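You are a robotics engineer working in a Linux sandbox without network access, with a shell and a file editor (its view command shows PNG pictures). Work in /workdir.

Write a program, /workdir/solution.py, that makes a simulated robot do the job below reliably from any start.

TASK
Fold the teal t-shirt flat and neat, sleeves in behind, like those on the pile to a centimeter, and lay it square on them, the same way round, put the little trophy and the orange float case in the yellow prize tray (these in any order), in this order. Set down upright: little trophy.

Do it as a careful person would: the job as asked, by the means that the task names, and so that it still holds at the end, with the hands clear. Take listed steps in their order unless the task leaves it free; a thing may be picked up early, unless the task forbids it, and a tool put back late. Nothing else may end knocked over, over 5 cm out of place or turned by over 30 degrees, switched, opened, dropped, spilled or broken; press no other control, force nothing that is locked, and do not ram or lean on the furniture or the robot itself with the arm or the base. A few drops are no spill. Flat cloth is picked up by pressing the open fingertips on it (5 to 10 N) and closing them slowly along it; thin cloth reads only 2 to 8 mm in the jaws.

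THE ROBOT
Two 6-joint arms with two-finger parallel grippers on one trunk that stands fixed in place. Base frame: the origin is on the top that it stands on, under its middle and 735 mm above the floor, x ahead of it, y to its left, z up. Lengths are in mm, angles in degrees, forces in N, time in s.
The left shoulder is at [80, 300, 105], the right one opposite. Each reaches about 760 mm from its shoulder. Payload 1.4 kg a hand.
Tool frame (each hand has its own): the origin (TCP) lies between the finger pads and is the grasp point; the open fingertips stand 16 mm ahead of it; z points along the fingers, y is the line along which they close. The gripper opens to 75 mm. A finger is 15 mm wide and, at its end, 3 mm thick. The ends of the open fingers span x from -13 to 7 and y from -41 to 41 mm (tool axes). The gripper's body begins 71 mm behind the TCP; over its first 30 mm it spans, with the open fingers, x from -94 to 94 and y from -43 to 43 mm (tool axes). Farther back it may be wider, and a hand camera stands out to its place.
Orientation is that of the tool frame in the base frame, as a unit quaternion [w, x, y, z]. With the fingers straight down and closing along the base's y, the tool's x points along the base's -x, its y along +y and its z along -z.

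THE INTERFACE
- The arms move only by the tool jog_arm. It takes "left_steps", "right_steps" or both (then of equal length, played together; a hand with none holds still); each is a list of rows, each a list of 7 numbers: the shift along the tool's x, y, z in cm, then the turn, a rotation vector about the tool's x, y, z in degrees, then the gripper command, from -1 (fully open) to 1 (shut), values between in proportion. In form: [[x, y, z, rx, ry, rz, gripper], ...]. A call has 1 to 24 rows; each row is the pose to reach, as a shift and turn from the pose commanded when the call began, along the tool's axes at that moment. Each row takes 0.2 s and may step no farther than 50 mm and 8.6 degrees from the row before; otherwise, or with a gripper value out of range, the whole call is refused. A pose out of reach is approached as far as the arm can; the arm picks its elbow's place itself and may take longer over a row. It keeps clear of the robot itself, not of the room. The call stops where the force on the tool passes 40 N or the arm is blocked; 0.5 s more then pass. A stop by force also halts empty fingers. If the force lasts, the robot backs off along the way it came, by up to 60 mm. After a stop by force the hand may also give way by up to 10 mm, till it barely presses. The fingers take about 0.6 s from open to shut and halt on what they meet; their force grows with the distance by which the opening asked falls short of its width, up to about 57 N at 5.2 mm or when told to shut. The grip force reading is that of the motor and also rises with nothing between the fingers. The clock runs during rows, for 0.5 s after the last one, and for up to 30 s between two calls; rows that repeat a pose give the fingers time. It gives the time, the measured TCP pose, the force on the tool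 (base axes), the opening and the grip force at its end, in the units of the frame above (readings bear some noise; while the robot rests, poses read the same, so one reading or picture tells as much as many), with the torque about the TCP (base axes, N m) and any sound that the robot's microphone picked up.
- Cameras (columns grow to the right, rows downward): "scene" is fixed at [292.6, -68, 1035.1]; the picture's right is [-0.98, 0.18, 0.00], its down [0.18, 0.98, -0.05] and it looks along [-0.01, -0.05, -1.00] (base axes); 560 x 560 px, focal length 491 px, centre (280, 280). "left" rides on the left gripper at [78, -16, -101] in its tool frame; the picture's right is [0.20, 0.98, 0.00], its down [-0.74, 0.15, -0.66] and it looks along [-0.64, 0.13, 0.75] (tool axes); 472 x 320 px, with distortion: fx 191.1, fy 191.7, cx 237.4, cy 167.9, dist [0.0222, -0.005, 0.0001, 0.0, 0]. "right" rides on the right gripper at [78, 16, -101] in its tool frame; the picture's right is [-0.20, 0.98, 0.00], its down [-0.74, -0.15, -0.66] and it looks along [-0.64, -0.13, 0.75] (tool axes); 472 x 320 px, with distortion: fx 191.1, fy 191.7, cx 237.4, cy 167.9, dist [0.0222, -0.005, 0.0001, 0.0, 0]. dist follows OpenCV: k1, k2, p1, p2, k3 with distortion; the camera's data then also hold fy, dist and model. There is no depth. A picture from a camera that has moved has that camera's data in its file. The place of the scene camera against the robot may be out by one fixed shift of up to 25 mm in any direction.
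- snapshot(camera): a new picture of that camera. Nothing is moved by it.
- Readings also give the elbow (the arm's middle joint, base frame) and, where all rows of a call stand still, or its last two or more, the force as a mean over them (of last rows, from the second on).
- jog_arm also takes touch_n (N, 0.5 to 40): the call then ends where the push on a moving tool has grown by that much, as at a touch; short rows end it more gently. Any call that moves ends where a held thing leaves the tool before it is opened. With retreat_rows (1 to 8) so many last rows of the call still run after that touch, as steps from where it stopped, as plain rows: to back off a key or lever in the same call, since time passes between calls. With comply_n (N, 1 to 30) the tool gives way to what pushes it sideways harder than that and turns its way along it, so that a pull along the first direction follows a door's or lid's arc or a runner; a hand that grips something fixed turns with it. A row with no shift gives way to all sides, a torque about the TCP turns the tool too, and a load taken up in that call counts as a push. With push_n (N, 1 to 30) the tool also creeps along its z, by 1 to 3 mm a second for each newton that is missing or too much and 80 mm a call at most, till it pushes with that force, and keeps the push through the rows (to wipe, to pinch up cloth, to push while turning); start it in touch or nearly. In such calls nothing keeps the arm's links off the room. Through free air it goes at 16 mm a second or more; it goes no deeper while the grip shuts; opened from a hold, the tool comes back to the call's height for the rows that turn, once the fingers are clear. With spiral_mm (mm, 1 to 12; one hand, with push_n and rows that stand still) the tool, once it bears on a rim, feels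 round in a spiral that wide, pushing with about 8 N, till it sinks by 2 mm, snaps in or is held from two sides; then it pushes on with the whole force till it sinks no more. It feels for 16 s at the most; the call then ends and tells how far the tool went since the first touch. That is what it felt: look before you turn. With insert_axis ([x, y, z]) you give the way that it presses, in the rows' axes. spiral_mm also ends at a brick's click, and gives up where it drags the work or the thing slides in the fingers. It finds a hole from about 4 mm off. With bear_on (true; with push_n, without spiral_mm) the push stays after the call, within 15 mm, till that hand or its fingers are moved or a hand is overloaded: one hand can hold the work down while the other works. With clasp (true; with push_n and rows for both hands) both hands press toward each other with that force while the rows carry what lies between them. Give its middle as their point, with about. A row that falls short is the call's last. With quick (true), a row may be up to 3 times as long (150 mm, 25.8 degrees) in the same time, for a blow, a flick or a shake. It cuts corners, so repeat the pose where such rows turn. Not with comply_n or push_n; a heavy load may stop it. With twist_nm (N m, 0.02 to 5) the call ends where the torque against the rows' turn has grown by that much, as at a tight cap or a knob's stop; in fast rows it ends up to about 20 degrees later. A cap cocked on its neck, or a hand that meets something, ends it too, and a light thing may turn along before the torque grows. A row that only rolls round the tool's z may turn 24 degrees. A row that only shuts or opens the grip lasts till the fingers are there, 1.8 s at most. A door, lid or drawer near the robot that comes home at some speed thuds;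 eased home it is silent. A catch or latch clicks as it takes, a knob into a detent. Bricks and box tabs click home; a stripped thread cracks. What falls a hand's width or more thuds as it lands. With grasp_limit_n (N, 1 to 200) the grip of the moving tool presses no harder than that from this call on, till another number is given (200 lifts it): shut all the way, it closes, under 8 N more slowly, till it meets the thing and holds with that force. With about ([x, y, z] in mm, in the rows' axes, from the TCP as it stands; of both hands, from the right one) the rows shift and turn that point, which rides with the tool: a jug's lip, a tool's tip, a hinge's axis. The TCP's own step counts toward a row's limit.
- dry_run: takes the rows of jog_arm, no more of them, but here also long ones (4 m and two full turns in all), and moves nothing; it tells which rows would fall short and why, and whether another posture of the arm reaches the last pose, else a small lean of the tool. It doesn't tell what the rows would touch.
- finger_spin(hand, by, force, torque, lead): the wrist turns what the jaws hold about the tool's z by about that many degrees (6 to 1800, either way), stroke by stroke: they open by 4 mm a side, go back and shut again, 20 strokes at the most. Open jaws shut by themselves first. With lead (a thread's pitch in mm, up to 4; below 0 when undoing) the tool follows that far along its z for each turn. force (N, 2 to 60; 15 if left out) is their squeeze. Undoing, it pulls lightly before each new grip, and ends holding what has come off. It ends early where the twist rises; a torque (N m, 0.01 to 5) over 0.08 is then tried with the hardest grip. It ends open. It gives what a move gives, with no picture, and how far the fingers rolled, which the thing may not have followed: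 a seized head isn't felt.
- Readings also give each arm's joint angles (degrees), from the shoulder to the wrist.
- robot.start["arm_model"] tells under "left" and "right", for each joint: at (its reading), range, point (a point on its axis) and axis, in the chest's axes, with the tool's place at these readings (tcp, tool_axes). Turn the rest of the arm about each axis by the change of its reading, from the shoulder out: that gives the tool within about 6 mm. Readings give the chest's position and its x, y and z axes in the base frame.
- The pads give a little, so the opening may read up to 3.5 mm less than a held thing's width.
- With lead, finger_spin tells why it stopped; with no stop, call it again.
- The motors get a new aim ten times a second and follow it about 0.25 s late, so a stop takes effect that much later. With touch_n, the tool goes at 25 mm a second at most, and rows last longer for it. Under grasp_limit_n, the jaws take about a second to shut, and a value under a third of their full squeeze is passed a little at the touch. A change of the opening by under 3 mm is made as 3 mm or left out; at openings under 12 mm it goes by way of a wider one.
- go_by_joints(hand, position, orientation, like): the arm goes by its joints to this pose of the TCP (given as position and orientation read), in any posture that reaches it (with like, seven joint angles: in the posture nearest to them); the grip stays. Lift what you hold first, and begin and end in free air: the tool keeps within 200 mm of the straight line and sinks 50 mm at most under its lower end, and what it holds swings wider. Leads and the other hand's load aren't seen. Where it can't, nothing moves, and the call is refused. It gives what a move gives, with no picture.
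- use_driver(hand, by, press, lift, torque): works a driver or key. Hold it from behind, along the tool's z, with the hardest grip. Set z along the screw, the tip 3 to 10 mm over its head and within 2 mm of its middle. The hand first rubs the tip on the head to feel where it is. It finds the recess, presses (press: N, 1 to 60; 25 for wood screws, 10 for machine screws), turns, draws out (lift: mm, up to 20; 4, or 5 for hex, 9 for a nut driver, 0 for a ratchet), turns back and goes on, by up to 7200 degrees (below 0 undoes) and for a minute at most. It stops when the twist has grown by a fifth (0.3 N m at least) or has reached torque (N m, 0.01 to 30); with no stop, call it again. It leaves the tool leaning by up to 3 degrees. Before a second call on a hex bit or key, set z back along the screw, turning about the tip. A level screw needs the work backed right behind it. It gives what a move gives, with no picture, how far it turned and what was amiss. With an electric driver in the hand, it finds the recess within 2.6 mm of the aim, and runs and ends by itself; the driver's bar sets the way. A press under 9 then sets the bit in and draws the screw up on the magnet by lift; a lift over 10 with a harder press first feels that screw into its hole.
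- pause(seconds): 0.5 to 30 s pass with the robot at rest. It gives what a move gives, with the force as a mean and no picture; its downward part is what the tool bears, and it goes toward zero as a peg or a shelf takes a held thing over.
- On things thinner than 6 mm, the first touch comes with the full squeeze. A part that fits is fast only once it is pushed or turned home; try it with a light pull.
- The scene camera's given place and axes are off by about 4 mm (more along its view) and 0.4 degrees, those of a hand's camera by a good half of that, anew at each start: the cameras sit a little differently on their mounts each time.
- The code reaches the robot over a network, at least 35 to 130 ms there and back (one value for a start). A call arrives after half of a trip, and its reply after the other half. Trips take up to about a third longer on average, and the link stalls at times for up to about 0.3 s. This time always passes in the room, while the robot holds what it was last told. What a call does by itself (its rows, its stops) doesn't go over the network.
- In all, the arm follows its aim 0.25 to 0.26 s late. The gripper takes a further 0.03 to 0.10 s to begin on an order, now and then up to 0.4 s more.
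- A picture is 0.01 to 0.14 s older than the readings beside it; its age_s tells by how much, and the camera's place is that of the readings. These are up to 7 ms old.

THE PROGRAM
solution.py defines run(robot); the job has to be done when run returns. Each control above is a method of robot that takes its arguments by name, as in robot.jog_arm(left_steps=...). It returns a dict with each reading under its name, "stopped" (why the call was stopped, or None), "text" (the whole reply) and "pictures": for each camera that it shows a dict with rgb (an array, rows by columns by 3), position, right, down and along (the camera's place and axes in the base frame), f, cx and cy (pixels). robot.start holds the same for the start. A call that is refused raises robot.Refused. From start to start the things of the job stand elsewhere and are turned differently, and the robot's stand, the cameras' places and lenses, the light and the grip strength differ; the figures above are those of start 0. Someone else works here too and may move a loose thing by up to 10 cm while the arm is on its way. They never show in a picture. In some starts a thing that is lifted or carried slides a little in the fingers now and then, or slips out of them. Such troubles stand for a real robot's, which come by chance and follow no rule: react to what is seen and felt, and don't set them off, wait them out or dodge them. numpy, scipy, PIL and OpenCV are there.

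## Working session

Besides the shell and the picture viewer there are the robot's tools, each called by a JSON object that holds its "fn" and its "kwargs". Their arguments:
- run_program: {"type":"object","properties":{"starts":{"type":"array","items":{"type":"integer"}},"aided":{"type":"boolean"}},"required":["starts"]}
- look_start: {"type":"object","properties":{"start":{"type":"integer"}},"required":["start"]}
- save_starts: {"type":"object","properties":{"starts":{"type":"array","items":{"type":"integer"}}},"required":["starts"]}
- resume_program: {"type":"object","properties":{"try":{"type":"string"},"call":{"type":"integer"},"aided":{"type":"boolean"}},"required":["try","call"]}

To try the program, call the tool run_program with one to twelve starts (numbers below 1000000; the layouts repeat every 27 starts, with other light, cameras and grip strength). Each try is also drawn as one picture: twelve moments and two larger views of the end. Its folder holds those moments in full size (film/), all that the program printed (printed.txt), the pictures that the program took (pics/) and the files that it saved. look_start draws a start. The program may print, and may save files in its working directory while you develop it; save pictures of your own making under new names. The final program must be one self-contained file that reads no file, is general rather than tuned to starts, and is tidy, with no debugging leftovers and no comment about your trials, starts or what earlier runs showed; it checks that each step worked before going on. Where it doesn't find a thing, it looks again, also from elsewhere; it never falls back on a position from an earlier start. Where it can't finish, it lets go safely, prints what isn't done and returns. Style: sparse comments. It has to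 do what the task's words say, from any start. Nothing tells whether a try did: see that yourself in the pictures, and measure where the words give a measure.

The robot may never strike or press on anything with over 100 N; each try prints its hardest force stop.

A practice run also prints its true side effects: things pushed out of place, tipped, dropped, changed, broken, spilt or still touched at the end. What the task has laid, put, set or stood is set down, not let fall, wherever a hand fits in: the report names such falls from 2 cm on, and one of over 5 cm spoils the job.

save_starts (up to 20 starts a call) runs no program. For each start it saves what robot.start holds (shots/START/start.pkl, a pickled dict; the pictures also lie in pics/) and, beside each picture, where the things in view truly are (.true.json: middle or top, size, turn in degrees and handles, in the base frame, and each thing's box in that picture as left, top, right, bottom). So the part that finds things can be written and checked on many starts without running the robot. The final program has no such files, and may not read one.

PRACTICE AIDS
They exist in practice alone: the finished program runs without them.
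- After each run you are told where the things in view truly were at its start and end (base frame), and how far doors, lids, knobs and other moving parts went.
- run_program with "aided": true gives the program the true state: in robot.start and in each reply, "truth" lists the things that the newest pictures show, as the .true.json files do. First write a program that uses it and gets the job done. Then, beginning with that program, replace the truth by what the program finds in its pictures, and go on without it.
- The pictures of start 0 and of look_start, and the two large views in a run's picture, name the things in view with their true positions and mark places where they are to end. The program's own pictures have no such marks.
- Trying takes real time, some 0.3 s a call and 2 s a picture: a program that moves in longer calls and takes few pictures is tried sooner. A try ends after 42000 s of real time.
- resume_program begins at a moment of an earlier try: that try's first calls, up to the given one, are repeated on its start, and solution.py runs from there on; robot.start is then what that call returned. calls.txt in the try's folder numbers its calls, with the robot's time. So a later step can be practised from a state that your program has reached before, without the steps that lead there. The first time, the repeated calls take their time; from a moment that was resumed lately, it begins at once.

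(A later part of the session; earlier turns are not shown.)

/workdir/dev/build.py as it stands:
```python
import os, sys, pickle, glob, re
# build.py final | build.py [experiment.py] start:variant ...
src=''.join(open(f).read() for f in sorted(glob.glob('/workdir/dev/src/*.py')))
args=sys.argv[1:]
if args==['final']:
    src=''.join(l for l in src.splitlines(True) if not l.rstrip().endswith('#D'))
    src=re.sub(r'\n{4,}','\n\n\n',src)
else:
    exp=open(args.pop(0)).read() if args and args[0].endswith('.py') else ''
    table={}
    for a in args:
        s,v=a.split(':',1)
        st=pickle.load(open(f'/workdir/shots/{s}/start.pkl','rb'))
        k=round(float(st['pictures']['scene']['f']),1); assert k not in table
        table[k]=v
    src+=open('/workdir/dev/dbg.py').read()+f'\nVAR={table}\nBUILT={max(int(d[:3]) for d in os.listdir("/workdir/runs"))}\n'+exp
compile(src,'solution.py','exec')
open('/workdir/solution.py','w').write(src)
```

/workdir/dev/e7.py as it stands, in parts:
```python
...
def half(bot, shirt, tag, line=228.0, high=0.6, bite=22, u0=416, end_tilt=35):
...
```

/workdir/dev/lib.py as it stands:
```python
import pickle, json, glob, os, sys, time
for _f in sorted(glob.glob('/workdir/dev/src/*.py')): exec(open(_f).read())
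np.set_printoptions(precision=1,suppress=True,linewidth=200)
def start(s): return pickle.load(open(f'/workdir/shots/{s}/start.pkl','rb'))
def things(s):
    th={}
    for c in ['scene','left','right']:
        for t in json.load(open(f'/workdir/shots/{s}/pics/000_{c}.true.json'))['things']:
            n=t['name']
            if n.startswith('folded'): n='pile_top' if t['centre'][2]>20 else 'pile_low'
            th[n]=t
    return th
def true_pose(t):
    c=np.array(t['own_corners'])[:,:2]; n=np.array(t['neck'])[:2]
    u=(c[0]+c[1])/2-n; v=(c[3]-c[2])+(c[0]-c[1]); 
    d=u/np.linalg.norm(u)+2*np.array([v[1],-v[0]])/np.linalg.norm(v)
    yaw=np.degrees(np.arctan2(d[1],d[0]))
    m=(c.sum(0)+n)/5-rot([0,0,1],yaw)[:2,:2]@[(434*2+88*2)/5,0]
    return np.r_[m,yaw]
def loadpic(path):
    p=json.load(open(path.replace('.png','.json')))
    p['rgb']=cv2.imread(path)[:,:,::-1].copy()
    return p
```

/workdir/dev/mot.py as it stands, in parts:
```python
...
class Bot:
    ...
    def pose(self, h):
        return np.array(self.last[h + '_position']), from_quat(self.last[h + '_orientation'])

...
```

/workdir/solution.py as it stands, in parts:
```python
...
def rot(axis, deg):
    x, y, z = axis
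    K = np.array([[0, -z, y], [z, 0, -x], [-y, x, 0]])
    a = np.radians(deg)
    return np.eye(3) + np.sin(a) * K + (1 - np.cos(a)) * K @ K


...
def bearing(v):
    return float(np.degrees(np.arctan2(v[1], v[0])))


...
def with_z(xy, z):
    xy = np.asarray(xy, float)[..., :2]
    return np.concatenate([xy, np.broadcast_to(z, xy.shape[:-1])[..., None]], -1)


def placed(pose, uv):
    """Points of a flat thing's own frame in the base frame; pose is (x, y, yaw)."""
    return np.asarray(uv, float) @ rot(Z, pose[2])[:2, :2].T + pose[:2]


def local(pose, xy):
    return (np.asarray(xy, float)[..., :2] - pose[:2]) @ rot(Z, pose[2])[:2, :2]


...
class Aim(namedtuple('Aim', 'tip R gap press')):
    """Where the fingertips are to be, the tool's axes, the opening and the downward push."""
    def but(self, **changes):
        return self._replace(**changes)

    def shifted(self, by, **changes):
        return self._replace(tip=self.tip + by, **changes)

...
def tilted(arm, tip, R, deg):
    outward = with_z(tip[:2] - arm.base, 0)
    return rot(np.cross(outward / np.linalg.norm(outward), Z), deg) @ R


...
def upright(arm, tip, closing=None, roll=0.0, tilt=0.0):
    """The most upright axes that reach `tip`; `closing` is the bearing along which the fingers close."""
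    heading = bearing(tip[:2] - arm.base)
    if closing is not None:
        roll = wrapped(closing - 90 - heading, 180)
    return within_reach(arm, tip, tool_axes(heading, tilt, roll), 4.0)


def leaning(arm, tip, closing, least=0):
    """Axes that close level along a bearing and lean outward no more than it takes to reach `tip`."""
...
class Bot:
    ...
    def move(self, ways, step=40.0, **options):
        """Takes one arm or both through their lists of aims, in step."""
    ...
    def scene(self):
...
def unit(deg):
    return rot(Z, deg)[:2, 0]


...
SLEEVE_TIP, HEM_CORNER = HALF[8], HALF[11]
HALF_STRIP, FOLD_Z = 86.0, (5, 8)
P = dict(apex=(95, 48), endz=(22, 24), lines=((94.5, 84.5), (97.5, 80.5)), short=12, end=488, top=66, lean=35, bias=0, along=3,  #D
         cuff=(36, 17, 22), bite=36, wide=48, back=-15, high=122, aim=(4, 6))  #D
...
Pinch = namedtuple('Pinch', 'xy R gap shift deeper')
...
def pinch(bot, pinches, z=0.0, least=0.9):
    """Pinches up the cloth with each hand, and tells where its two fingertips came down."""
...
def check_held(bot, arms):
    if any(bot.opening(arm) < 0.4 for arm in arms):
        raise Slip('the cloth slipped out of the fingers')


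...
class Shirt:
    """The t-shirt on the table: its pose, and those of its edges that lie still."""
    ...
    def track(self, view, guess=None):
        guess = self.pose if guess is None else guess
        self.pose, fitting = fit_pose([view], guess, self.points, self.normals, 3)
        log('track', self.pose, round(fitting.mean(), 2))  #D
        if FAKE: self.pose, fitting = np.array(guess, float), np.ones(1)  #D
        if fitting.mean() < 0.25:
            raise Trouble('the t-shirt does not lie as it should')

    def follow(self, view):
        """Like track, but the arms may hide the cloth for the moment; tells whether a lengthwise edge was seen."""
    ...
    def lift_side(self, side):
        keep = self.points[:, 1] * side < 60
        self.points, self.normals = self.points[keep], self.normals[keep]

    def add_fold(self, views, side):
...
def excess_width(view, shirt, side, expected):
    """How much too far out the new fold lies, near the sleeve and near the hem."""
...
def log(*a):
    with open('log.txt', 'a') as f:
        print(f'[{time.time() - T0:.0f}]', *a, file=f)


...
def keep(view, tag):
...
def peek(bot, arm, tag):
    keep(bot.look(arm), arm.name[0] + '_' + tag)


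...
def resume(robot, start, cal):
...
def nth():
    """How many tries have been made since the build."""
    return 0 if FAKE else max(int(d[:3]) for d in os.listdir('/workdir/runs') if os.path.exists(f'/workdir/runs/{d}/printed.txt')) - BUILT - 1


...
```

```bash
cd /workdir; cat > dev/e30.py <<'E'


def fold_side2(bot, shirt, side, tries):
    arm, other = hands = bot.arms[::side]
    second = shirt.half[-side] is not None

    def spot(u, v):
        return placed(shirt.pose, [u, v * side])

    def way(deg):
        return unit(shirt.pose[2] + deg * side)

    sleeve, hem = spot(*SLEEVE_TIP) - 9 * way(103), spot(*(HEM_CORNER - [14.5, 6]))
    touched = pinch(bot, {arm: Pinch(sleeve, upright(arm, with_z(sleeve, 20), closing=bearing(way(103))), 28, -14 * way(103), -way(103)),
                          other: Pinch(hem, leaning(other, with_z(hem, 10), bearing(way(105)), 38), 28, -14 * way(105), -way(45))})
    grips = np.array([min(side * local(shirt.pose, touched[hand])[:, 1]) for hand in hands])
    starts = [hand.aim.but(press=0) for hand in hands]
    begins = [local(shirt.pose, start.tip) * [1, side] for start in starts]
    ends = 2 * np.array(P['lines'][second]) - grips + P['short']
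    if second:
        ends += 2 * np.clip([HALF_STRIP - shirt.half[-side][a:b].mean() for a, b in ((40, 180), (260, 400))], -7, 7)
    log('grips', grips, 'ends', ends)
    shirt.lift_side(side)

    def at(k, t):
        (u, v), start = begins[k], starts[k]
        share = np.interp(t, *V['hem']) if k else t
        gone, left = (v - ends[k]) * share, (v - ends[k]) * (1 - share)
        tip = with_z(spot(u + V['du'][k] * min(1, 3 * share), v - gone), min(start.tip[2] + 3 + 8 * min(1, 6 * t) + V['rise'][k] * gone, V['apex'][k], P['endz'][k] + 0.9 * (left + P['short'])))
        return Aim(tip, start.R if k else tilted(arm, tip, rot(Z, -26 * side * t) @ start.R, 30 * min(1, t / 0.75)), 0, 0)

    for n, change in enumerate(tries):
        if n:
            bot.move({hand: [at(k, t / 16) for t in range(14, -1, -1)] for k, hand in enumerate(hands)}, step=45)
            bot.move({hand: [hand.aim.shifted(with_z(12 * way(90), 0)), hand.aim] for hand in hands})
            view = bot.scene(); keep(view, 'S_open'); peek(bot, other, 'open'); peek(bot, arm, 'open'); shirt.follow(view)
        V = {**dict(hem=([0.18, 1], [0, 1]), apex=P['apex'], du=(0, 0), rise=(1, 1)), **change}
        for part in (range(6), range(6, 11), range(11, 15), range(15, 17)):
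            bot.move({hand: [at(k, t / 16) for t in part] for k, hand in enumerate(hands)}, step=45)
            check_held(bot, hands)
            view = bot.scene()
            sure = shirt.follow(view)
            keep(view, 'S_arc'); peek(bot, other, 'arc'); peek(bot, arm, 'arc')
        log('RESULT', change, excess_width(view, shirt, side, 6))


def run(robot):
    bot = resume(robot, 12, '052_start12')
    shirt = Shirt(np.array([78.9, 55.4, -1.1]))
    shirt.lift_side(1)
    view = bot.scene()
    shirt.track(view)
    shirt.add_fold([view], 1)
    shirt.track(view)
    fold_side2(bot, shirt, -1, [[{}, {}], [dict(apex=(95, 36))]][nth()])
E
python3 dev/build.py dev/e30.py && cp solution.py /tmp/s.py && python3 dev/fake.py 12 2>&1 | tail -5
```

```text
[4] track [78.9 55.4 -1.1] 0.0 0
[4] track [ 89.6 105.1 -30.6] 0.12 13
[4] over [nan nan nan nan nan nan nan nan nan nan nan]
[4] RESULT {} [6. 6.]
12 calls 18 t 44
```

{"fn": "resume_program", "kwargs": {"try": "052_start12", "call": 101, "aided": true}}

```text
start 12: the program ran to its end; ended at 134 s after 53 calls; force stops 0; side effects: derby shirt is still touched; picture: runs/053_start12/film.png
truly, at the start (base frame, mm): teal t-shirt middle [344.0, -117.0, 2.0], its own corners (two of the hem, then the upper outer ends) [[572.0, 54.0, 2.0], [579.0, -279.0, 2.0], [234.0, -372.0, 3.0], [224.0, 133.0, 3.0]], the middle of its top edge [141.0, -121.0, 2.0], 100% lying open; little trophy middle [511.0, -324.0, 26.0], turned -59.0 degrees; derby tray top [312.0, -472.0, 4.0], turned 95.0 degrees; orange float case middle [525.0, -456.0, 11.0], turned 95.0 degrees; folded teal t-shirt middle [352.0, 287.0, 31.0], turned 96.0 degrees; folded teal t-shirt middle [352.0, 280.0, 10.0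], turned 94.0 degrees; spoon case middle [392.0, 457.0, 8.0], turned 82.0 degrees; sinker tin middle [302.0, 455.0, 8.0], turned 90.0 degrees; jig case middle [482.0, 460.0, 8.0], turned 96.0 degrees; yellow prize tray middle [312.0, -472.0, 14.0], turned 95.0 degrees; flat box left side middle [399.0, 541.0, 2.0], turned to 0.0 degrees (shut 90.0, open 0.0); flat box left back ear middle [305.0, 541.0, 2.0], turned to 0.0 degrees (shut 90.0, open 0.0); flat box left front ear middle [495.0, 541.0, 2.0], turned to -0.0 degrees (shut 90.0, open 0.0); flat box middle [399.0, 655.0, 2.0], turned 90.0 degrees; flat box front wall middle [493.0, 655.0, 2.0], turned to -0.0 degrees (shut 90.0, open 0.0); flat box wall top middle [519.0, 655.0, 2.0], turned to -0.0 degrees (shut 90.0, open 0.0)
truly, at the end (base frame, mm): teal t-shirt middle [302.0, 36.0, 8.0], its own corners (two of the hem, then the upper outer ends) [[533.0, 107.0, 7.0], [530.0, -3.0, 22.0], [192.0, 72.0, 27.0], [203.0, 17.0, 17.0]], the middle of its top edge [100.0, 35.0, 2.0], 54% lying open; little trophy middle [511.0, -324.0, 26.0], turned -59.0 degrees; derby tray top [312.0, -472.0, 4.0], turned 95.0 degrees; orange float case middle [525.0, -456.0, 11.0], turned 95.0 degrees; folded teal t-shirt middle [352.0, 287.0, 31.0], turned 96.0 degrees; folded teal t-shirt middle [352.0, 280.0, 10.0], turned 94.0 degrees; sinker tin middle [302.0, 455.0, 8.0], turned 90.0 degrees
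truly, parts that move: flat box left side turns from 90 (shut) to 0 (open) degrees: 0 at the start, 0 to 0 on the way, 0 at the end; flat box left back ear turns from 90 (shut) to 0 (open) degrees: 0 at the start, 0 to 0 on the way, 0 at the end; flat box left front ear turns from 90 (shut) to 0 (open) degrees: -0 at the start, -0 to -0 on the way, -0 at the end; flat box front wall turns from 90 (shut) to 0 (open) degrees: -0 at the start, -0 to -0 on the way, -0 at the end; flat box wall top turns from 90 (shut) to 0 (open) degrees: -0 at the start, -0 to -0 on the way, -0 at the end
```

```bash
cd /workdir; grep "RESULT\|over \|track\|gaps\|grips" runs/053_start12/log.txt | cut -c1-130; python3 - <<'E'
import cv2,glob,numpy as np
fs=sorted(glob.glob('/workdir/runs/053_start12/v/*.png'))
L=[f for f in fs if '_l_' in f]; R=[f for f in fs if '_r_' in f]
ims=[]
for f in L:
    im=np.clip(cv2.imread(f)[:200]*1.4,0,255).astype(np.uint8); cv2.putText(im,f.split('/')[-1],(5,190),0,0.5,(0,255,255),1); ims.append(im)
for f in R:
    im=np.clip(cv2.imread(f)[:200]*1.4,0,255).astype(np.uint8); cv2.putText(im,f.split('/')[-1],(5,190),0,0.5,(0,255,255),1); ims.append(im)
cv2.imwrite('/workdir/dev/o.png',np.vstack([np.hstack(ims[i:i+3]) for i in range(0,18,3)]))
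E
```

```text
[1267] track [78.2 49.3  0.4] 0.99
[1267] track [78.1 50.2  0.3] 0.99
[1376] gaps [1.8, 0.0]
[1534] gaps [1.6]
[1534] grips [237.7 144.7] ends [-40.9  14.3]
[1584] track [88.9 44.6 -2. ] 0.6 35
[1658] track [91.2 40.9 -0.7] 0.5 34
[1719] track [91.2 39.8 -0.4] 0.39 34
[1754] track [91.2 40.  -0.4] 0.23 17
[1760] over [ nan  nan  5.3  6.2  8.2  9.5 10.3 10.5 10.3  9.9  8.9]
[1760] RESULT {} [6.9 9.8]
[1959] track [94.3 39.3 -1.7] 0.55 37
[2007] track [94.3 38.2 -1.5] 0.54 36
[2043] track [94.9 38.1 -1.5] 0.46 34
[2073] track [94.7 38.1 -1.5] 0.4 34
[2098] track [94.6 38.5 -1.6] 0.24 18
[2107] over [ nan  nan  7.9  8.7 11.7 12.4 12.4 11.6 11.   9.7  8.6]
[2107] RESULT {} [ 9.8 10.3]
```

View /workdir/dev/o.png

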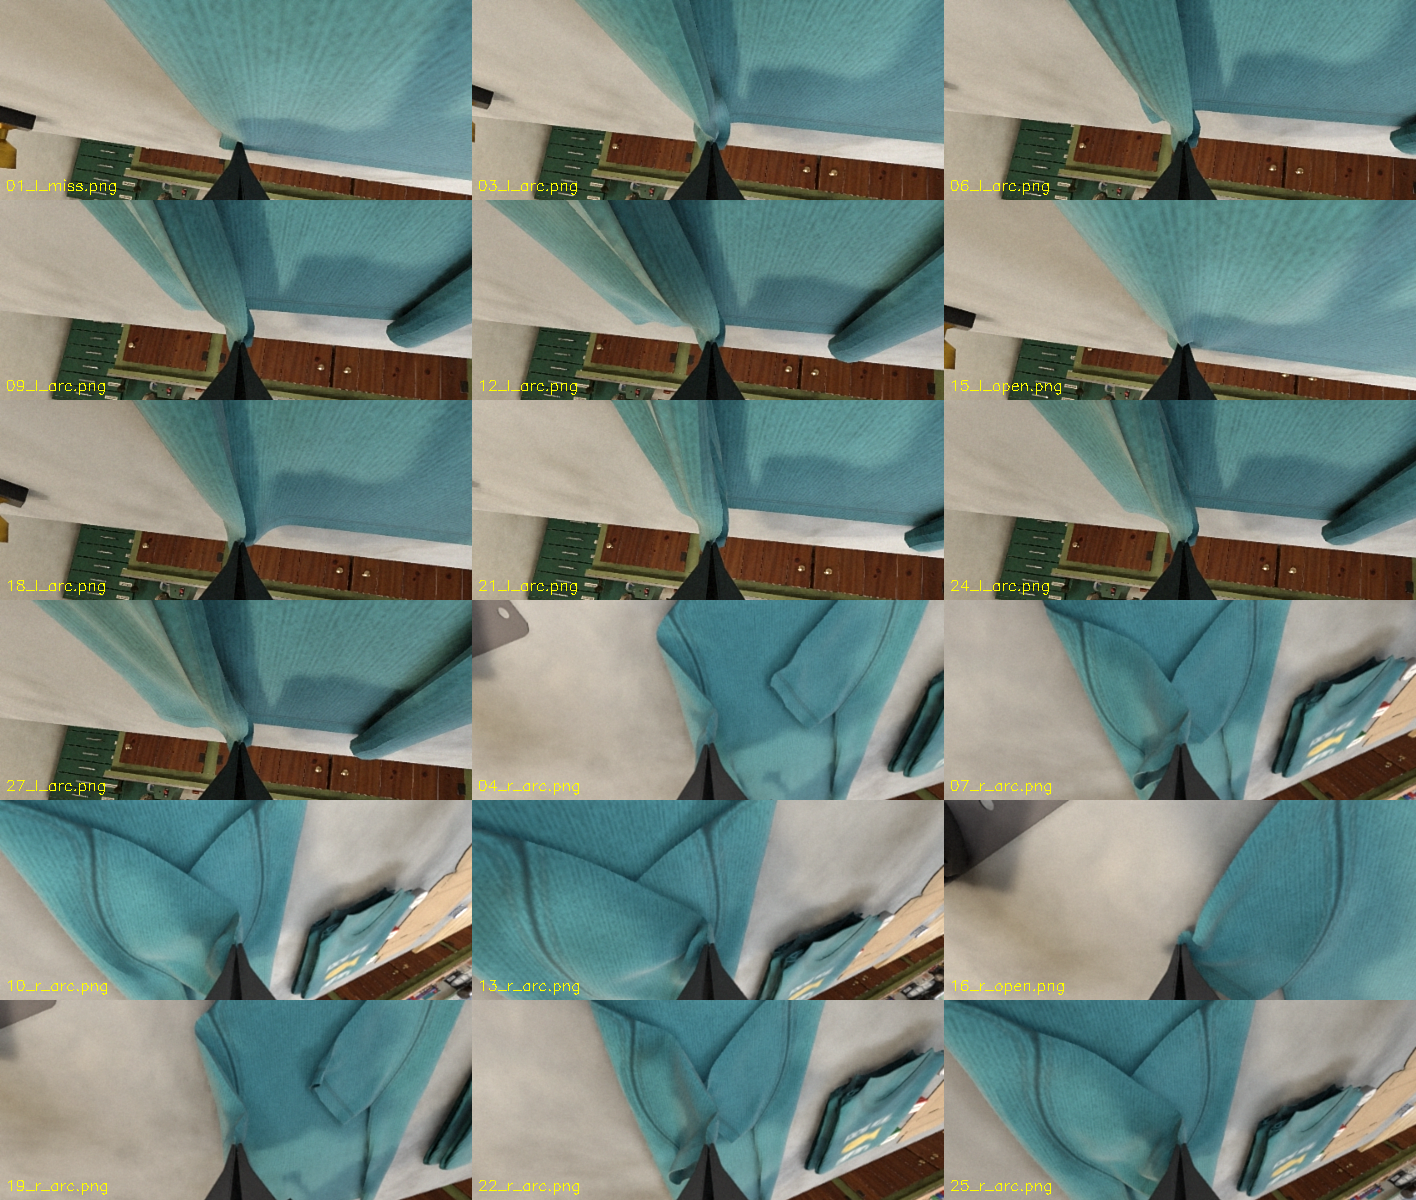

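```bash
cd /workdir
python3 - <<'E'
import cv2,glob,numpy as np
fs=sorted(glob.glob('/workdir/runs/052_*/v/*l_edge.png'))
ims=[]
for f in fs:
    im=cv2.resize(np.clip(cv2.imread(f)[90:210,190:330]*1.5,0,255).astype(np.uint8),None,fx=2.2,fy=2.2,interpolation=cv2.INTER_CUBIC); cv2.putText(im,f.split('/')[-3],(5,15),0,0.5,(0,255,255),1); ims.append(im)
cv2.imwrite('/workdir/dev/o.png',np.vstack([np.hstack(ims[i:i+4]) for i in range(0,12,4)]))
E
```

```text
(no output)
```

View /workdir/dev/o.png

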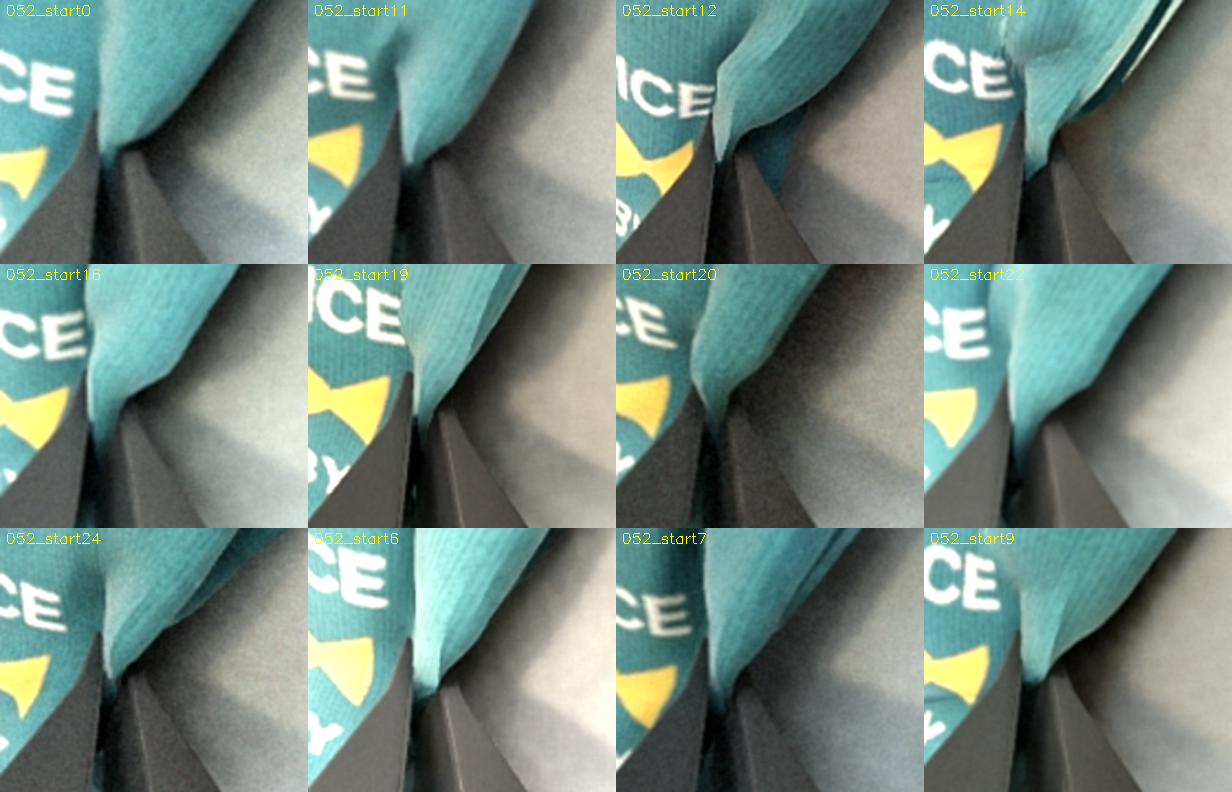

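```bash
cd /workdir; sed -n 1,135p dev/src/b_view.py; cat dev/ol.py
```

```text
# Half of the open shirt's outline: (along from the neck, across from the middle).
HALF = np.array([(0, 0), (-1.5, 21), (-6.5, 40), (-16.5, 53.7), (-5.3, 65), (25, 140.6), (54, 198.5),
                 (87.3, 252.3), (97.5, 260.2), (187.3, 204.3), (169.5, 166.8), (436, 166.5)])
OUTLINE = np.vstack([HALF, HALF[:0:-1] * [1, -1]])
PLATE_HOLES = np.array([(40, 210), (80, 210), (40, 250), (80, 250)], float)
CLOTH_Z = 2.0


class View:
    """A picture with its camera."""

    def __init__(self, pic):
        self.rgb = pic['rgb']
        self.pos = np.array(pic['position'], float)
        self.R = Rotation.from_matrix(np.array([pic['right'], pic['down'], pic['along']]).T).as_matrix()
        self.f = np.array([pic['f'], pic.get('fy', pic['f'])])
        self.c = np.array([pic['cx'], pic['cy']]) - 0.5
        self.k = pic['dist'][:2] if 'dist' in pic else (0.0, 0.0)
        f = self.rgb.astype(np.float32)
        self.light = f.max(-1)
        self.teal = (np.minimum(f[..., 1], 1.1 * f[..., 2]) - f[..., 0]) / (self.light + 12)
        self.free = np.ones(self.light.shape, np.float32)

    def moved(self, d):
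        view = copy.copy(self)
        view.pos = self.pos + d[:3]
        view.R = turn(d[3:]) @ self.R
        return view

    def project(self, points):
        Q = (np.asarray(points, float) - self.pos) @ self.R
        xy = Q[..., :2] / np.maximum(Q[..., 2:], 1e-3)
        r2 = np.minimum((xy ** 2).sum(-1, keepdims=True), 4)
        return self.c + self.f * xy * (1 + self.k[0] * r2 + self.k[1] * r2 ** 2)

    def rays(self, uv):
        xy = xd = (np.asarray(uv, float) - self.c) / self.f
        for _ in range(4):
            r2 = (xy ** 2).sum(-1, keepdims=True)
            xy = xd / (1 + self.k[0] * r2 + self.k[1] * r2 ** 2)
        return np.concatenate([xy, np.ones_like(xy[..., :1])], -1) @ self.R.T

    def ground(self, uv, z):
        d = self.rays(uv)
        return self.pos + d * ((z - self.pos[2]) / np.minimum(d[..., 2], -1e-3))[..., None]

    def sees(self, uv):
        h, w = self.light.shape
        inside = (uv[..., 0] > 2) & (uv[..., 0] < w - 3) & (uv[..., 1] > 2) & (uv[..., 1] < h - 3)
        return inside & (self.sample(self.free, uv) > 0.5)

    def hide(self, corners):
        cv2.fillConvexPoly(self.free, cv2.convexHull(np.round(self.project(corners)).astype(np.int32)), 0)

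    def sample(self, img, uv):
        return map_coordinates(img, [uv[..., 1], uv[..., 0]], order=1, mode='nearest')

    def top_view(self, img, xs, ys, z, pose=np.zeros(3)):
        grid = np.stack(np.meshgrid(xs, ys, indexing='ij'), -1)
        uv = self.project(with_z(placed(pose, grid), z)).astype(np.float32)
        return cv2.remap(img, uv[..., 0], uv[..., 1], cv2.INTER_LINEAR), self.sees(uv)


def edge_points(poly, step, skip=3.0):
    """Points along a polygon, and their outward normals."""
    following = np.roll(poly, -1, 0)
    way = np.sign(np.sum(poly[:, 0] * following[:, 1] - poly[:, 1] * following[:, 0]))
    points, normals = [], []
    for a, b in zip(poly, following):
        length = np.linalg.norm(b - a)
        if length > 2 * skip + 1:
            d = (b - a) / length
            for s in np.linspace(skip, length - skip, max(2, int(length / step))):
                points.append(a + s * d)
                normals.append(way * np.array([d[1], -d[0]]))
    return np.array(points), np.array(normals)


def outline_at(pose, poly, step):
    points, normals = edge_points(poly, step)
    return placed(pose, points), placed(np.r_[0, 0, pose[2]], normals)


def find_edges(view, points, normals, z, reach):
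    """Pixels where cloth gives way to bare table, searched along the normals."""
    s = np.linspace(-reach, reach, int(4 * reach) + 1)
    uv = view.project(with_z(points[:, None] + s[:, None] * normals[:, None], np.reshape(z, (-1, 1))))
    teal, light = view.sample(view.teal, uv), view.sample(view.light, uv)
    ok = view.sees(uv).all(1)
    found = np.zeros((len(points), 2))
    for i in np.flatnonzero(ok):
        t = teal[i]
        lo, hi = np.percentile(t, [10, 90])
        level = (hi + lo) / 2
        steps = np.flatnonzero((t[:-1] >= level) & (t[1:] < level))
        ok[i] = hi > 0.22 and hi - lo > 0.2 and len(steps) > 0
        if ok[i]:
            k = steps[np.argmin(np.abs(s[steps]))]
            ok[i] = np.median(light[i, k + 1:]) > 0.62 * np.median(light[i, :k + 1])
            found[i] = uv[i, k] + (uv[i, k + 1] - uv[i, k]) * (t[k] - level) / (t[k] - t[k + 1])
    return found, ok


def find_holes(view):
    """The bolt holes of the arms' base plates: their true places and their pixels."""
    ring = cv2.circle(np.zeros((15, 15), np.uint8), (7, 7), 7, 1, 1)
    xs, ys = np.arange(-10, 131.0), np.arange(-300, 301.0)
    top, free = view.top_view(view.rgb.mean(-1).astype(np.float32), xs, ys, 0)
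    log_top = np.log(top + 10)
    spot = cv2.GaussianBlur(log_top, (0, 0), 1.5) - cv2.dilate(cv2.GaussianBlur(log_top, (0, 0), 1.0), ring)
    spot[cv2.erode(top, np.ones((13, 13))) == 0] = 0
    vote = cv2.dilate(np.where(spot > 0.08, np.minimum(spot, 0.2), -0.1 * free), np.ones((5, 5)))
    holes = np.vstack([PLATE_HOLES, PLATE_HOLES * [1, -1]])
    cells = (holes - [xs[0], ys[0]]).astype(int)
    score = sum(vote[i - 36:i + 37, j - 36:j + 37] for i, j in cells) - 0.003 * np.hypot(*np.mgrid[-36:37, -36:37])
    true, seen = [], []
    for hole, (i, j) in zip(holes, cells + np.unravel_index(np.argmax(score), score.shape) - 36):
        if score.max() > 0.25 and vote[i, j] > 0.08:
            i, j = np.add([i - 3, j - 3], np.unravel_index(np.argmax(spot[i - 3:i + 4, j - 3:j + 4]), (7, 7)))
            patch = log_top[i - 5:i + 6, j - 5:j + 6]
            w = np.maximum(patch - (np.median(patch) + patch.max()) / 2, 0)
            true.append(hole)
            seen.append(view.project(np.array([w.sum(1) @ xs[i - 5:i + 6], w.sum(0) @ ys[j - 5:j + 6], 0]) / w.sum()))
    return np.reshape(true, (-1, 2)), np.reshape(seen, (-1, 2))


def match_outline(views, poly, z, yaws, xs, ys):
    """The pose, to a few millimetres, at which a teal outline fits the pictures best."""
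    res = xs[1] - xs[0]
    vote = np.zeros((len(xs), len(ys)), np.float32)
    for view in views:
        teal, seen = view.top_view(view.teal, xs, ys, z)
        light, _ = view.top_view(view.light, xs, ys, z)
# ol.py RUN starts : outline of the t-shirt on the pile, in the true pile's frame
import sys,re; _a=sys.argv; sys.argv=_a[:1]
exec(open('/workdir/dev/vw.py').read())
def lv(f):
    v=loadv(f); d=pickle.load(open(f[:-4]+'.pkl','rb')); v.free=d['free'].astype(np.float32); v.all=d['all']; return v
def sil(views,fr,pts,nrm,z,lo=0.12,hi=0.7):
    tot,w=np.zeros((2,len(pts))); P_=placed(fr,pts); N=placed(np.r_[0,0,fr[2]],nrm)
    for v in views:
        slant=-((v.pos[:2]-P_)*N).sum(1)/(v.pos[2]-z)
        f,ok=find_edges(v,P_,N,z,26); ok&=(slant>lo)&(slant<hi)
        tot+=np.where(ok,((v.ground(f,z)[:,:2]-P_)*N).sum(1),0); w+=ok
    return tot/np.where(w>0,w,np.nan)
if __name__=='__main__':
  ims=[]
  for s in _a[2:]:
    d=f'/workdir/runs/{_a[1]}_start{s}/'; fs=sorted(glob.glob(d+'v/*l_packet.png'),key=lambda f:int(os.path.basename(f).split('_')[0]))[-int(os.environ.get('N',5)):]
    views=[lv(f) for f in fs]; a=views[-1].all; p=a['folded teal t-shirtTrue']; fr=np.r_[p['centre'][:2],p['yaw']-90]; t=a['teal t-shirtFalse']
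    us=np.arange(-85,100,5.); vs=np.arange(-80,81,4.); o=np.ones_like
    z=float(os.environ.get('Z',58))
    L=94+sil(views,fr,np.c_[us,94*o(us)],np.c_[0*us,o(us)],z); R=-94-sil(views,fr,np.c_[us,-94*o(us)],np.c_[0*us,-o(us)],z)
    F=108+sil(views,fr,np.c_[108*o(vs),vs],np.c_[o(vs),0*vs],z); C=-108-sil(views,fr,np.c_[-108*o(vs),vs],np.c_[-o(vs),0*vs],52)
    im=np.full((300,290,3),255,np.uint8); px=lambda u,v:(int(round(v+145)),int(round(u+150)))
    cv2.rectangle(im,px(-114.5,-94.5),px(114.5,94.5),(0,0,255),1)
    for u,v in np.vstack([np.c_[us,L],np.c_[us,R],np.c_[F,vs],np.c_[C,vs]]):
        if np.isfinite(u+v): cv2.circle(im,px(u,v),1,(120,80,0),-1)
    for c in t['corners']+[t['neck'],t['centre']]: cv2.circle(im,px(*local(fr,np.array(c))),3,(0,150,0),1)
    cv2.putText(im,s,(130,120),0,.6,(0,0,0)); ims.append(im)
    sl=lambda x,y:np.degrees(slope(x,y)) if np.isfinite(y).sum()>3 else np.nan
    log_=open(d+'log.txt').read(); pk=np.array(re.findall(r'\] packet \[(.*?)\]',log_)[-1].split(),float)
    print(s.rjust(3),'L %4.0f/%4.0f R %4.0f/%4.0f W %4.0f F %4.0f C %4.0f len %4.0f | yawL %5.1f yawR %5.1f yawF %5.1f'%(np.nanmedian(L),np.nanmax(L),np.nanmedian(R),np.nanmin(R),np.nanmedian(L)-np.nanmedian(R),np.nanpercentile(F,80),np.nanmin(C),np.nanpercentile(F,80)-np.nanmin(C),sl(us,L),sl(us,R),-sl(vs,F)),
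      '| before',np.round(local(fr,pk)),round(wrapped(pk[2]-fr[2]),1),'gap',re.findall(r'edge gap (\S+)',log_)[-1],'centre',np.round(local(fr,np.array(t['centre']))),'top',t['top_z'])
  sheet(ims,6)
```

```bash
cd /workdir; sed -n 140,245p dev/src/b_view.py | sed -n '/^def fit_pose/,/^def calibrate_scene/p;/^def side_line/,$p' | head -75; grep -n "\] track\|grips\|\] fold\|S_held" runs/051_start11/log.txt | sed -n 11,24p | cut -c1-100; cat dev/vw.py | head -20
```

```text
def fit_pose(views, pose, points, normals, z, reaches=(20, 12, 6, 5)):
    """The pose at which edge points of a thing's own frame fit the pictures, and which of them do."""
    pose = np.array(pose, float)
    J = np.c_[normals, np.radians(points[:, 0] * normals[:, 1] - points[:, 1] * normals[:, 0])]
    for reach in reaches:
        at, out = placed(pose, points), placed(np.r_[0, 0, pose[2]], normals)
        off = edge_offsets(views, at, out, z, reach)
        seen = np.isfinite(off)
        d = least_squares(lambda d: np.r_[J[seen] @ d - off[seen], 0.02 * d], np.zeros(3), loss='soft_l1').x
        pose = np.r_[placed(pose, d[:2]), pose[2] + d[2]]
    return pose, np.abs(np.nan_to_num(off, nan=99) - J @ d) < 2.5


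def side_line(views, pose, us, v, z, reach=24):
def side_line(views, pose, us, v, z, reach=24):
    """The v of a lengthwise edge at each u, near the given v."""
    """The v of a lengthwise edge at each u, near the given v."""
    points = placed(pose, np.c_[us, np.full(len(us), v)])
    points = placed(pose, np.c_[us, np.full(len(us), v)])
    normals = np.tile(placed(np.r_[0, 0, pose[2]], [0, np.sign(v)]), (len(us), 1))
    normals = np.tile(placed(np.r_[0, 0, pose[2]], [0, np.sign(v)]), (len(us), 1))
    return v + np.sign(v) * edge_offsets(views, points, normals, z, reach)
    return v + np.sign(v) * edge_offsets(views, points, normals, z, reach)




def end_line(views, pose, u, vs, way, z, reach=24):
def end_line(views, pose, u, vs, way, z, reach=24):
    """The u of a crosswise edge at each v, near the given u; `way` is the side of the bare table."""
    """The u of a crosswise edge at each v, near the given u; `way` is the side of the bare table."""
    points = placed(pose, np.c_[np.full(len(vs), u), vs])
    points = placed(pose, np.c_[np.full(len(vs), u), vs])
    normals = np.tile(placed(np.r_[0, 0, pose[2]], [way, 0]), (len(vs), 1))
    normals = np.tile(placed(np.r_[0, 0, pose[2]], [way, 0]), (len(vs), 1))
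    return u + way * edge_offsets(views, points, normals, z, reach)
    return u + way * edge_offsets(views, points, normals, z, reach)
126:[1329] track [83.7 55.1 -0.6] 0.65
138:[1431] grips [238.1 146.7] ends [-40.1  25. ]
141:[1516] track [87.2 46.2  0.3] 0.4
144:[1603] track [95.4 43.2 -0.3] 0.17
147:[1672] track [91.9 60.2  3.8] 0.16
150:[1751] track [91.9 60.2  3.8] 0.0
155:[1787] track [91.9 60.2  3.8] 0.0
160:[1815] track [91.9 60.2  3.8] 0.0
161:[1815] pic v/12_S_held
171:[1911] track [99.9 35.9  5.8] 0.49
172:[1911] fold -1 [  nan   nan   nan -70.4 -71.5 -71.7 -71.9 -71.9 -71.6 -71.2 -70.7 -70.5]
184:[2035] corners [ 16.6 100.5] [ 12.8 -67.1] grips [37.2 78.6] [ 33.1 -44.6] middle 8.875662566064
# vw.py x0,x1,y0,y1,res,z COLS files(v/*.png)  -> dev/o.png ; scene pictures are drawn from above
exec(open('/workdir/dev/lib.py').read())
def loadv(f):
    d=pickle.load(open(f[:-4]+'.pkl','rb'))
    v=View(dict(rgb=cv2.imread(f)[:,:,::-1].copy(),position=d['pos'],right=d['R'][:,0],down=d['R'][:,1],along=d['R'][:,2],f=d['f'][0],fy=d['f'][1],cx=d['c'][0]+.5,cy=d['c'][1]+.5,dist=d['k']))
    v.truth=d['truth']
    if '_S_' not in f: v.free[235:]=0
    return v
def ortho(v,x0,x1,y0,y1,res,z=2):
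    im=v.top_view(v.rgb,np.arange(x1,x0,-res),np.arange(y1,y0,-res),z)[0][:,:,::-1].copy()
    for x in range(int(np.ceil(x0/50))*50,int(x1),50):
        for y in range(int(np.ceil(y0/50))*50,int(y1),50):
            im[min(int((x1-x)/res),im.shape[0]-1),min(int((y1-y)/res),im.shape[1]-1)]=(0,0,255) if x%100==0 and y%100==0 else (255,255,255)
    for x in range(int(np.ceil(x0/100))*100,int(x1),100): cv2.putText(im,str(x),(0,int((x1-x)/res)+4),0,0.35,(0,0,255))
    for y in range(int(np.ceil(y0/100))*100,int(y1),100): cv2.putText(im,str(y),(int((y1-y)/res)-10,im.shape[0]-3),0,0.35,(0,0,255))
    return im
def sheet(ims,cols,out='/workdir/dev/o.png'):
    h=max(i.shape[0] for i in ims); w=max(i.shape[1] for i in ims)
    ims=[cv2.copyMakeBorder(i,0,h-i.shape[0],0,w-i.shape[1],0) for i in ims]
    while len(ims)%cols: ims.append(np.zeros_like(ims[0]))
```

```bash
cd /workdir; ls; ls dev dev/src; wc -l dev/src/*; cat /tmp/ed.py; cat dev/build.py
```

```text
dev
pics
runs
shots
solution.py
start0
dev:
base.py
build.py
cal0.py
co.py
d_find_old.txt
dbg.py
e1.py
e10.py
e11.py
e12.py
e13.py
e14.py
e15.py
e16.py
e17.py
e18.py
e19.py
e2.py
e20.py
e21.py
e22.py
e23.py
e24.py
e3.py
e30.py
e4.py
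e5.py
e6.py
e7.py
e8.py
e9.py
f.sh
f2.py
f3.py
fake.py
fin.sh
held.py
it.py
kin.py
lib.py
m0.png
m1.png
m2.png
mont.py
mot.py
o.png
o2.png
ol.py
pk.py
pl.py
pnp.pkl
pv.py
sh.py
sl.py
src
src_045
sv.py
t1.py
t10.py
t2.py
t3.py
t4.py
t5.py
t6.py
t7.py
t8.py
t9.py
tmpl.py
tr.py
variants.txt
view.py
vis.py
vw.py
x.sh
y.sh
z.sh
zz.py

dev/src:
a_kin.py
b_view.py
c_bot.py
d_find.py
e_fold.py
f_stack.py
g_main.py
  176 dev/src/a_kin.py
  245 dev/src/b_view.py
  233 dev/src/c_bot.py
  297 dev/src/d_find.py
  281 dev/src/e_fold.py
  146 dev/src/f_stack.py
  263 dev/src/g_main.py
 1641 total
import re
def sub(f,a,b,n=1):
    p='/workdir/dev/src/'+f; s=open(p).read(); assert s.count(a)>=1,(f,a); open(p,'w').write(s.replace(a,b) if n==0 else s.replace(a,b,n))
def between(f,a,b,new):
    p='/workdir/dev/src/'+f; s=open(p).read(); i=s.index(a); j=s.index(b,i) if b else len(s); open(p,'w').write(s[:i]+new+s[j:])
import os, sys, pickle, glob, re
# build.py final | build.py [experiment.py] start:variant ...
src=''.join(open(f).read() for f in sorted(glob.glob('/workdir/dev/src/*.py')))
args=sys.argv[1:]
if args==['final']:
    src=''.join(l for l in src.splitlines(True) if not l.rstrip().endswith('#D'))
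    src=re.sub(r'\n{4,}','\n\n\n',src)
else:
    exp=open(args.pop(0)).read() if args and args[0].endswith('.py') else ''
    table={}
    for a in args:
        s,v=a.split(':',1)
        st=pickle.load(open(f'/workdir/shots/{s}/start.pkl','rb'))
        k=round(float(st['pictures']['scene']['f']),1); assert k not in table
        table[k]=v
    src+=open('/workdir/dev/dbg.py').read()+f'\nVAR={table}\nBUILT={max(int(d[:3]) for d in os.listdir("/workdir/runs"))}\n'+exp
compile(src,'solution.py','exec')
open('/workdir/solution.py','w').write(src)
```

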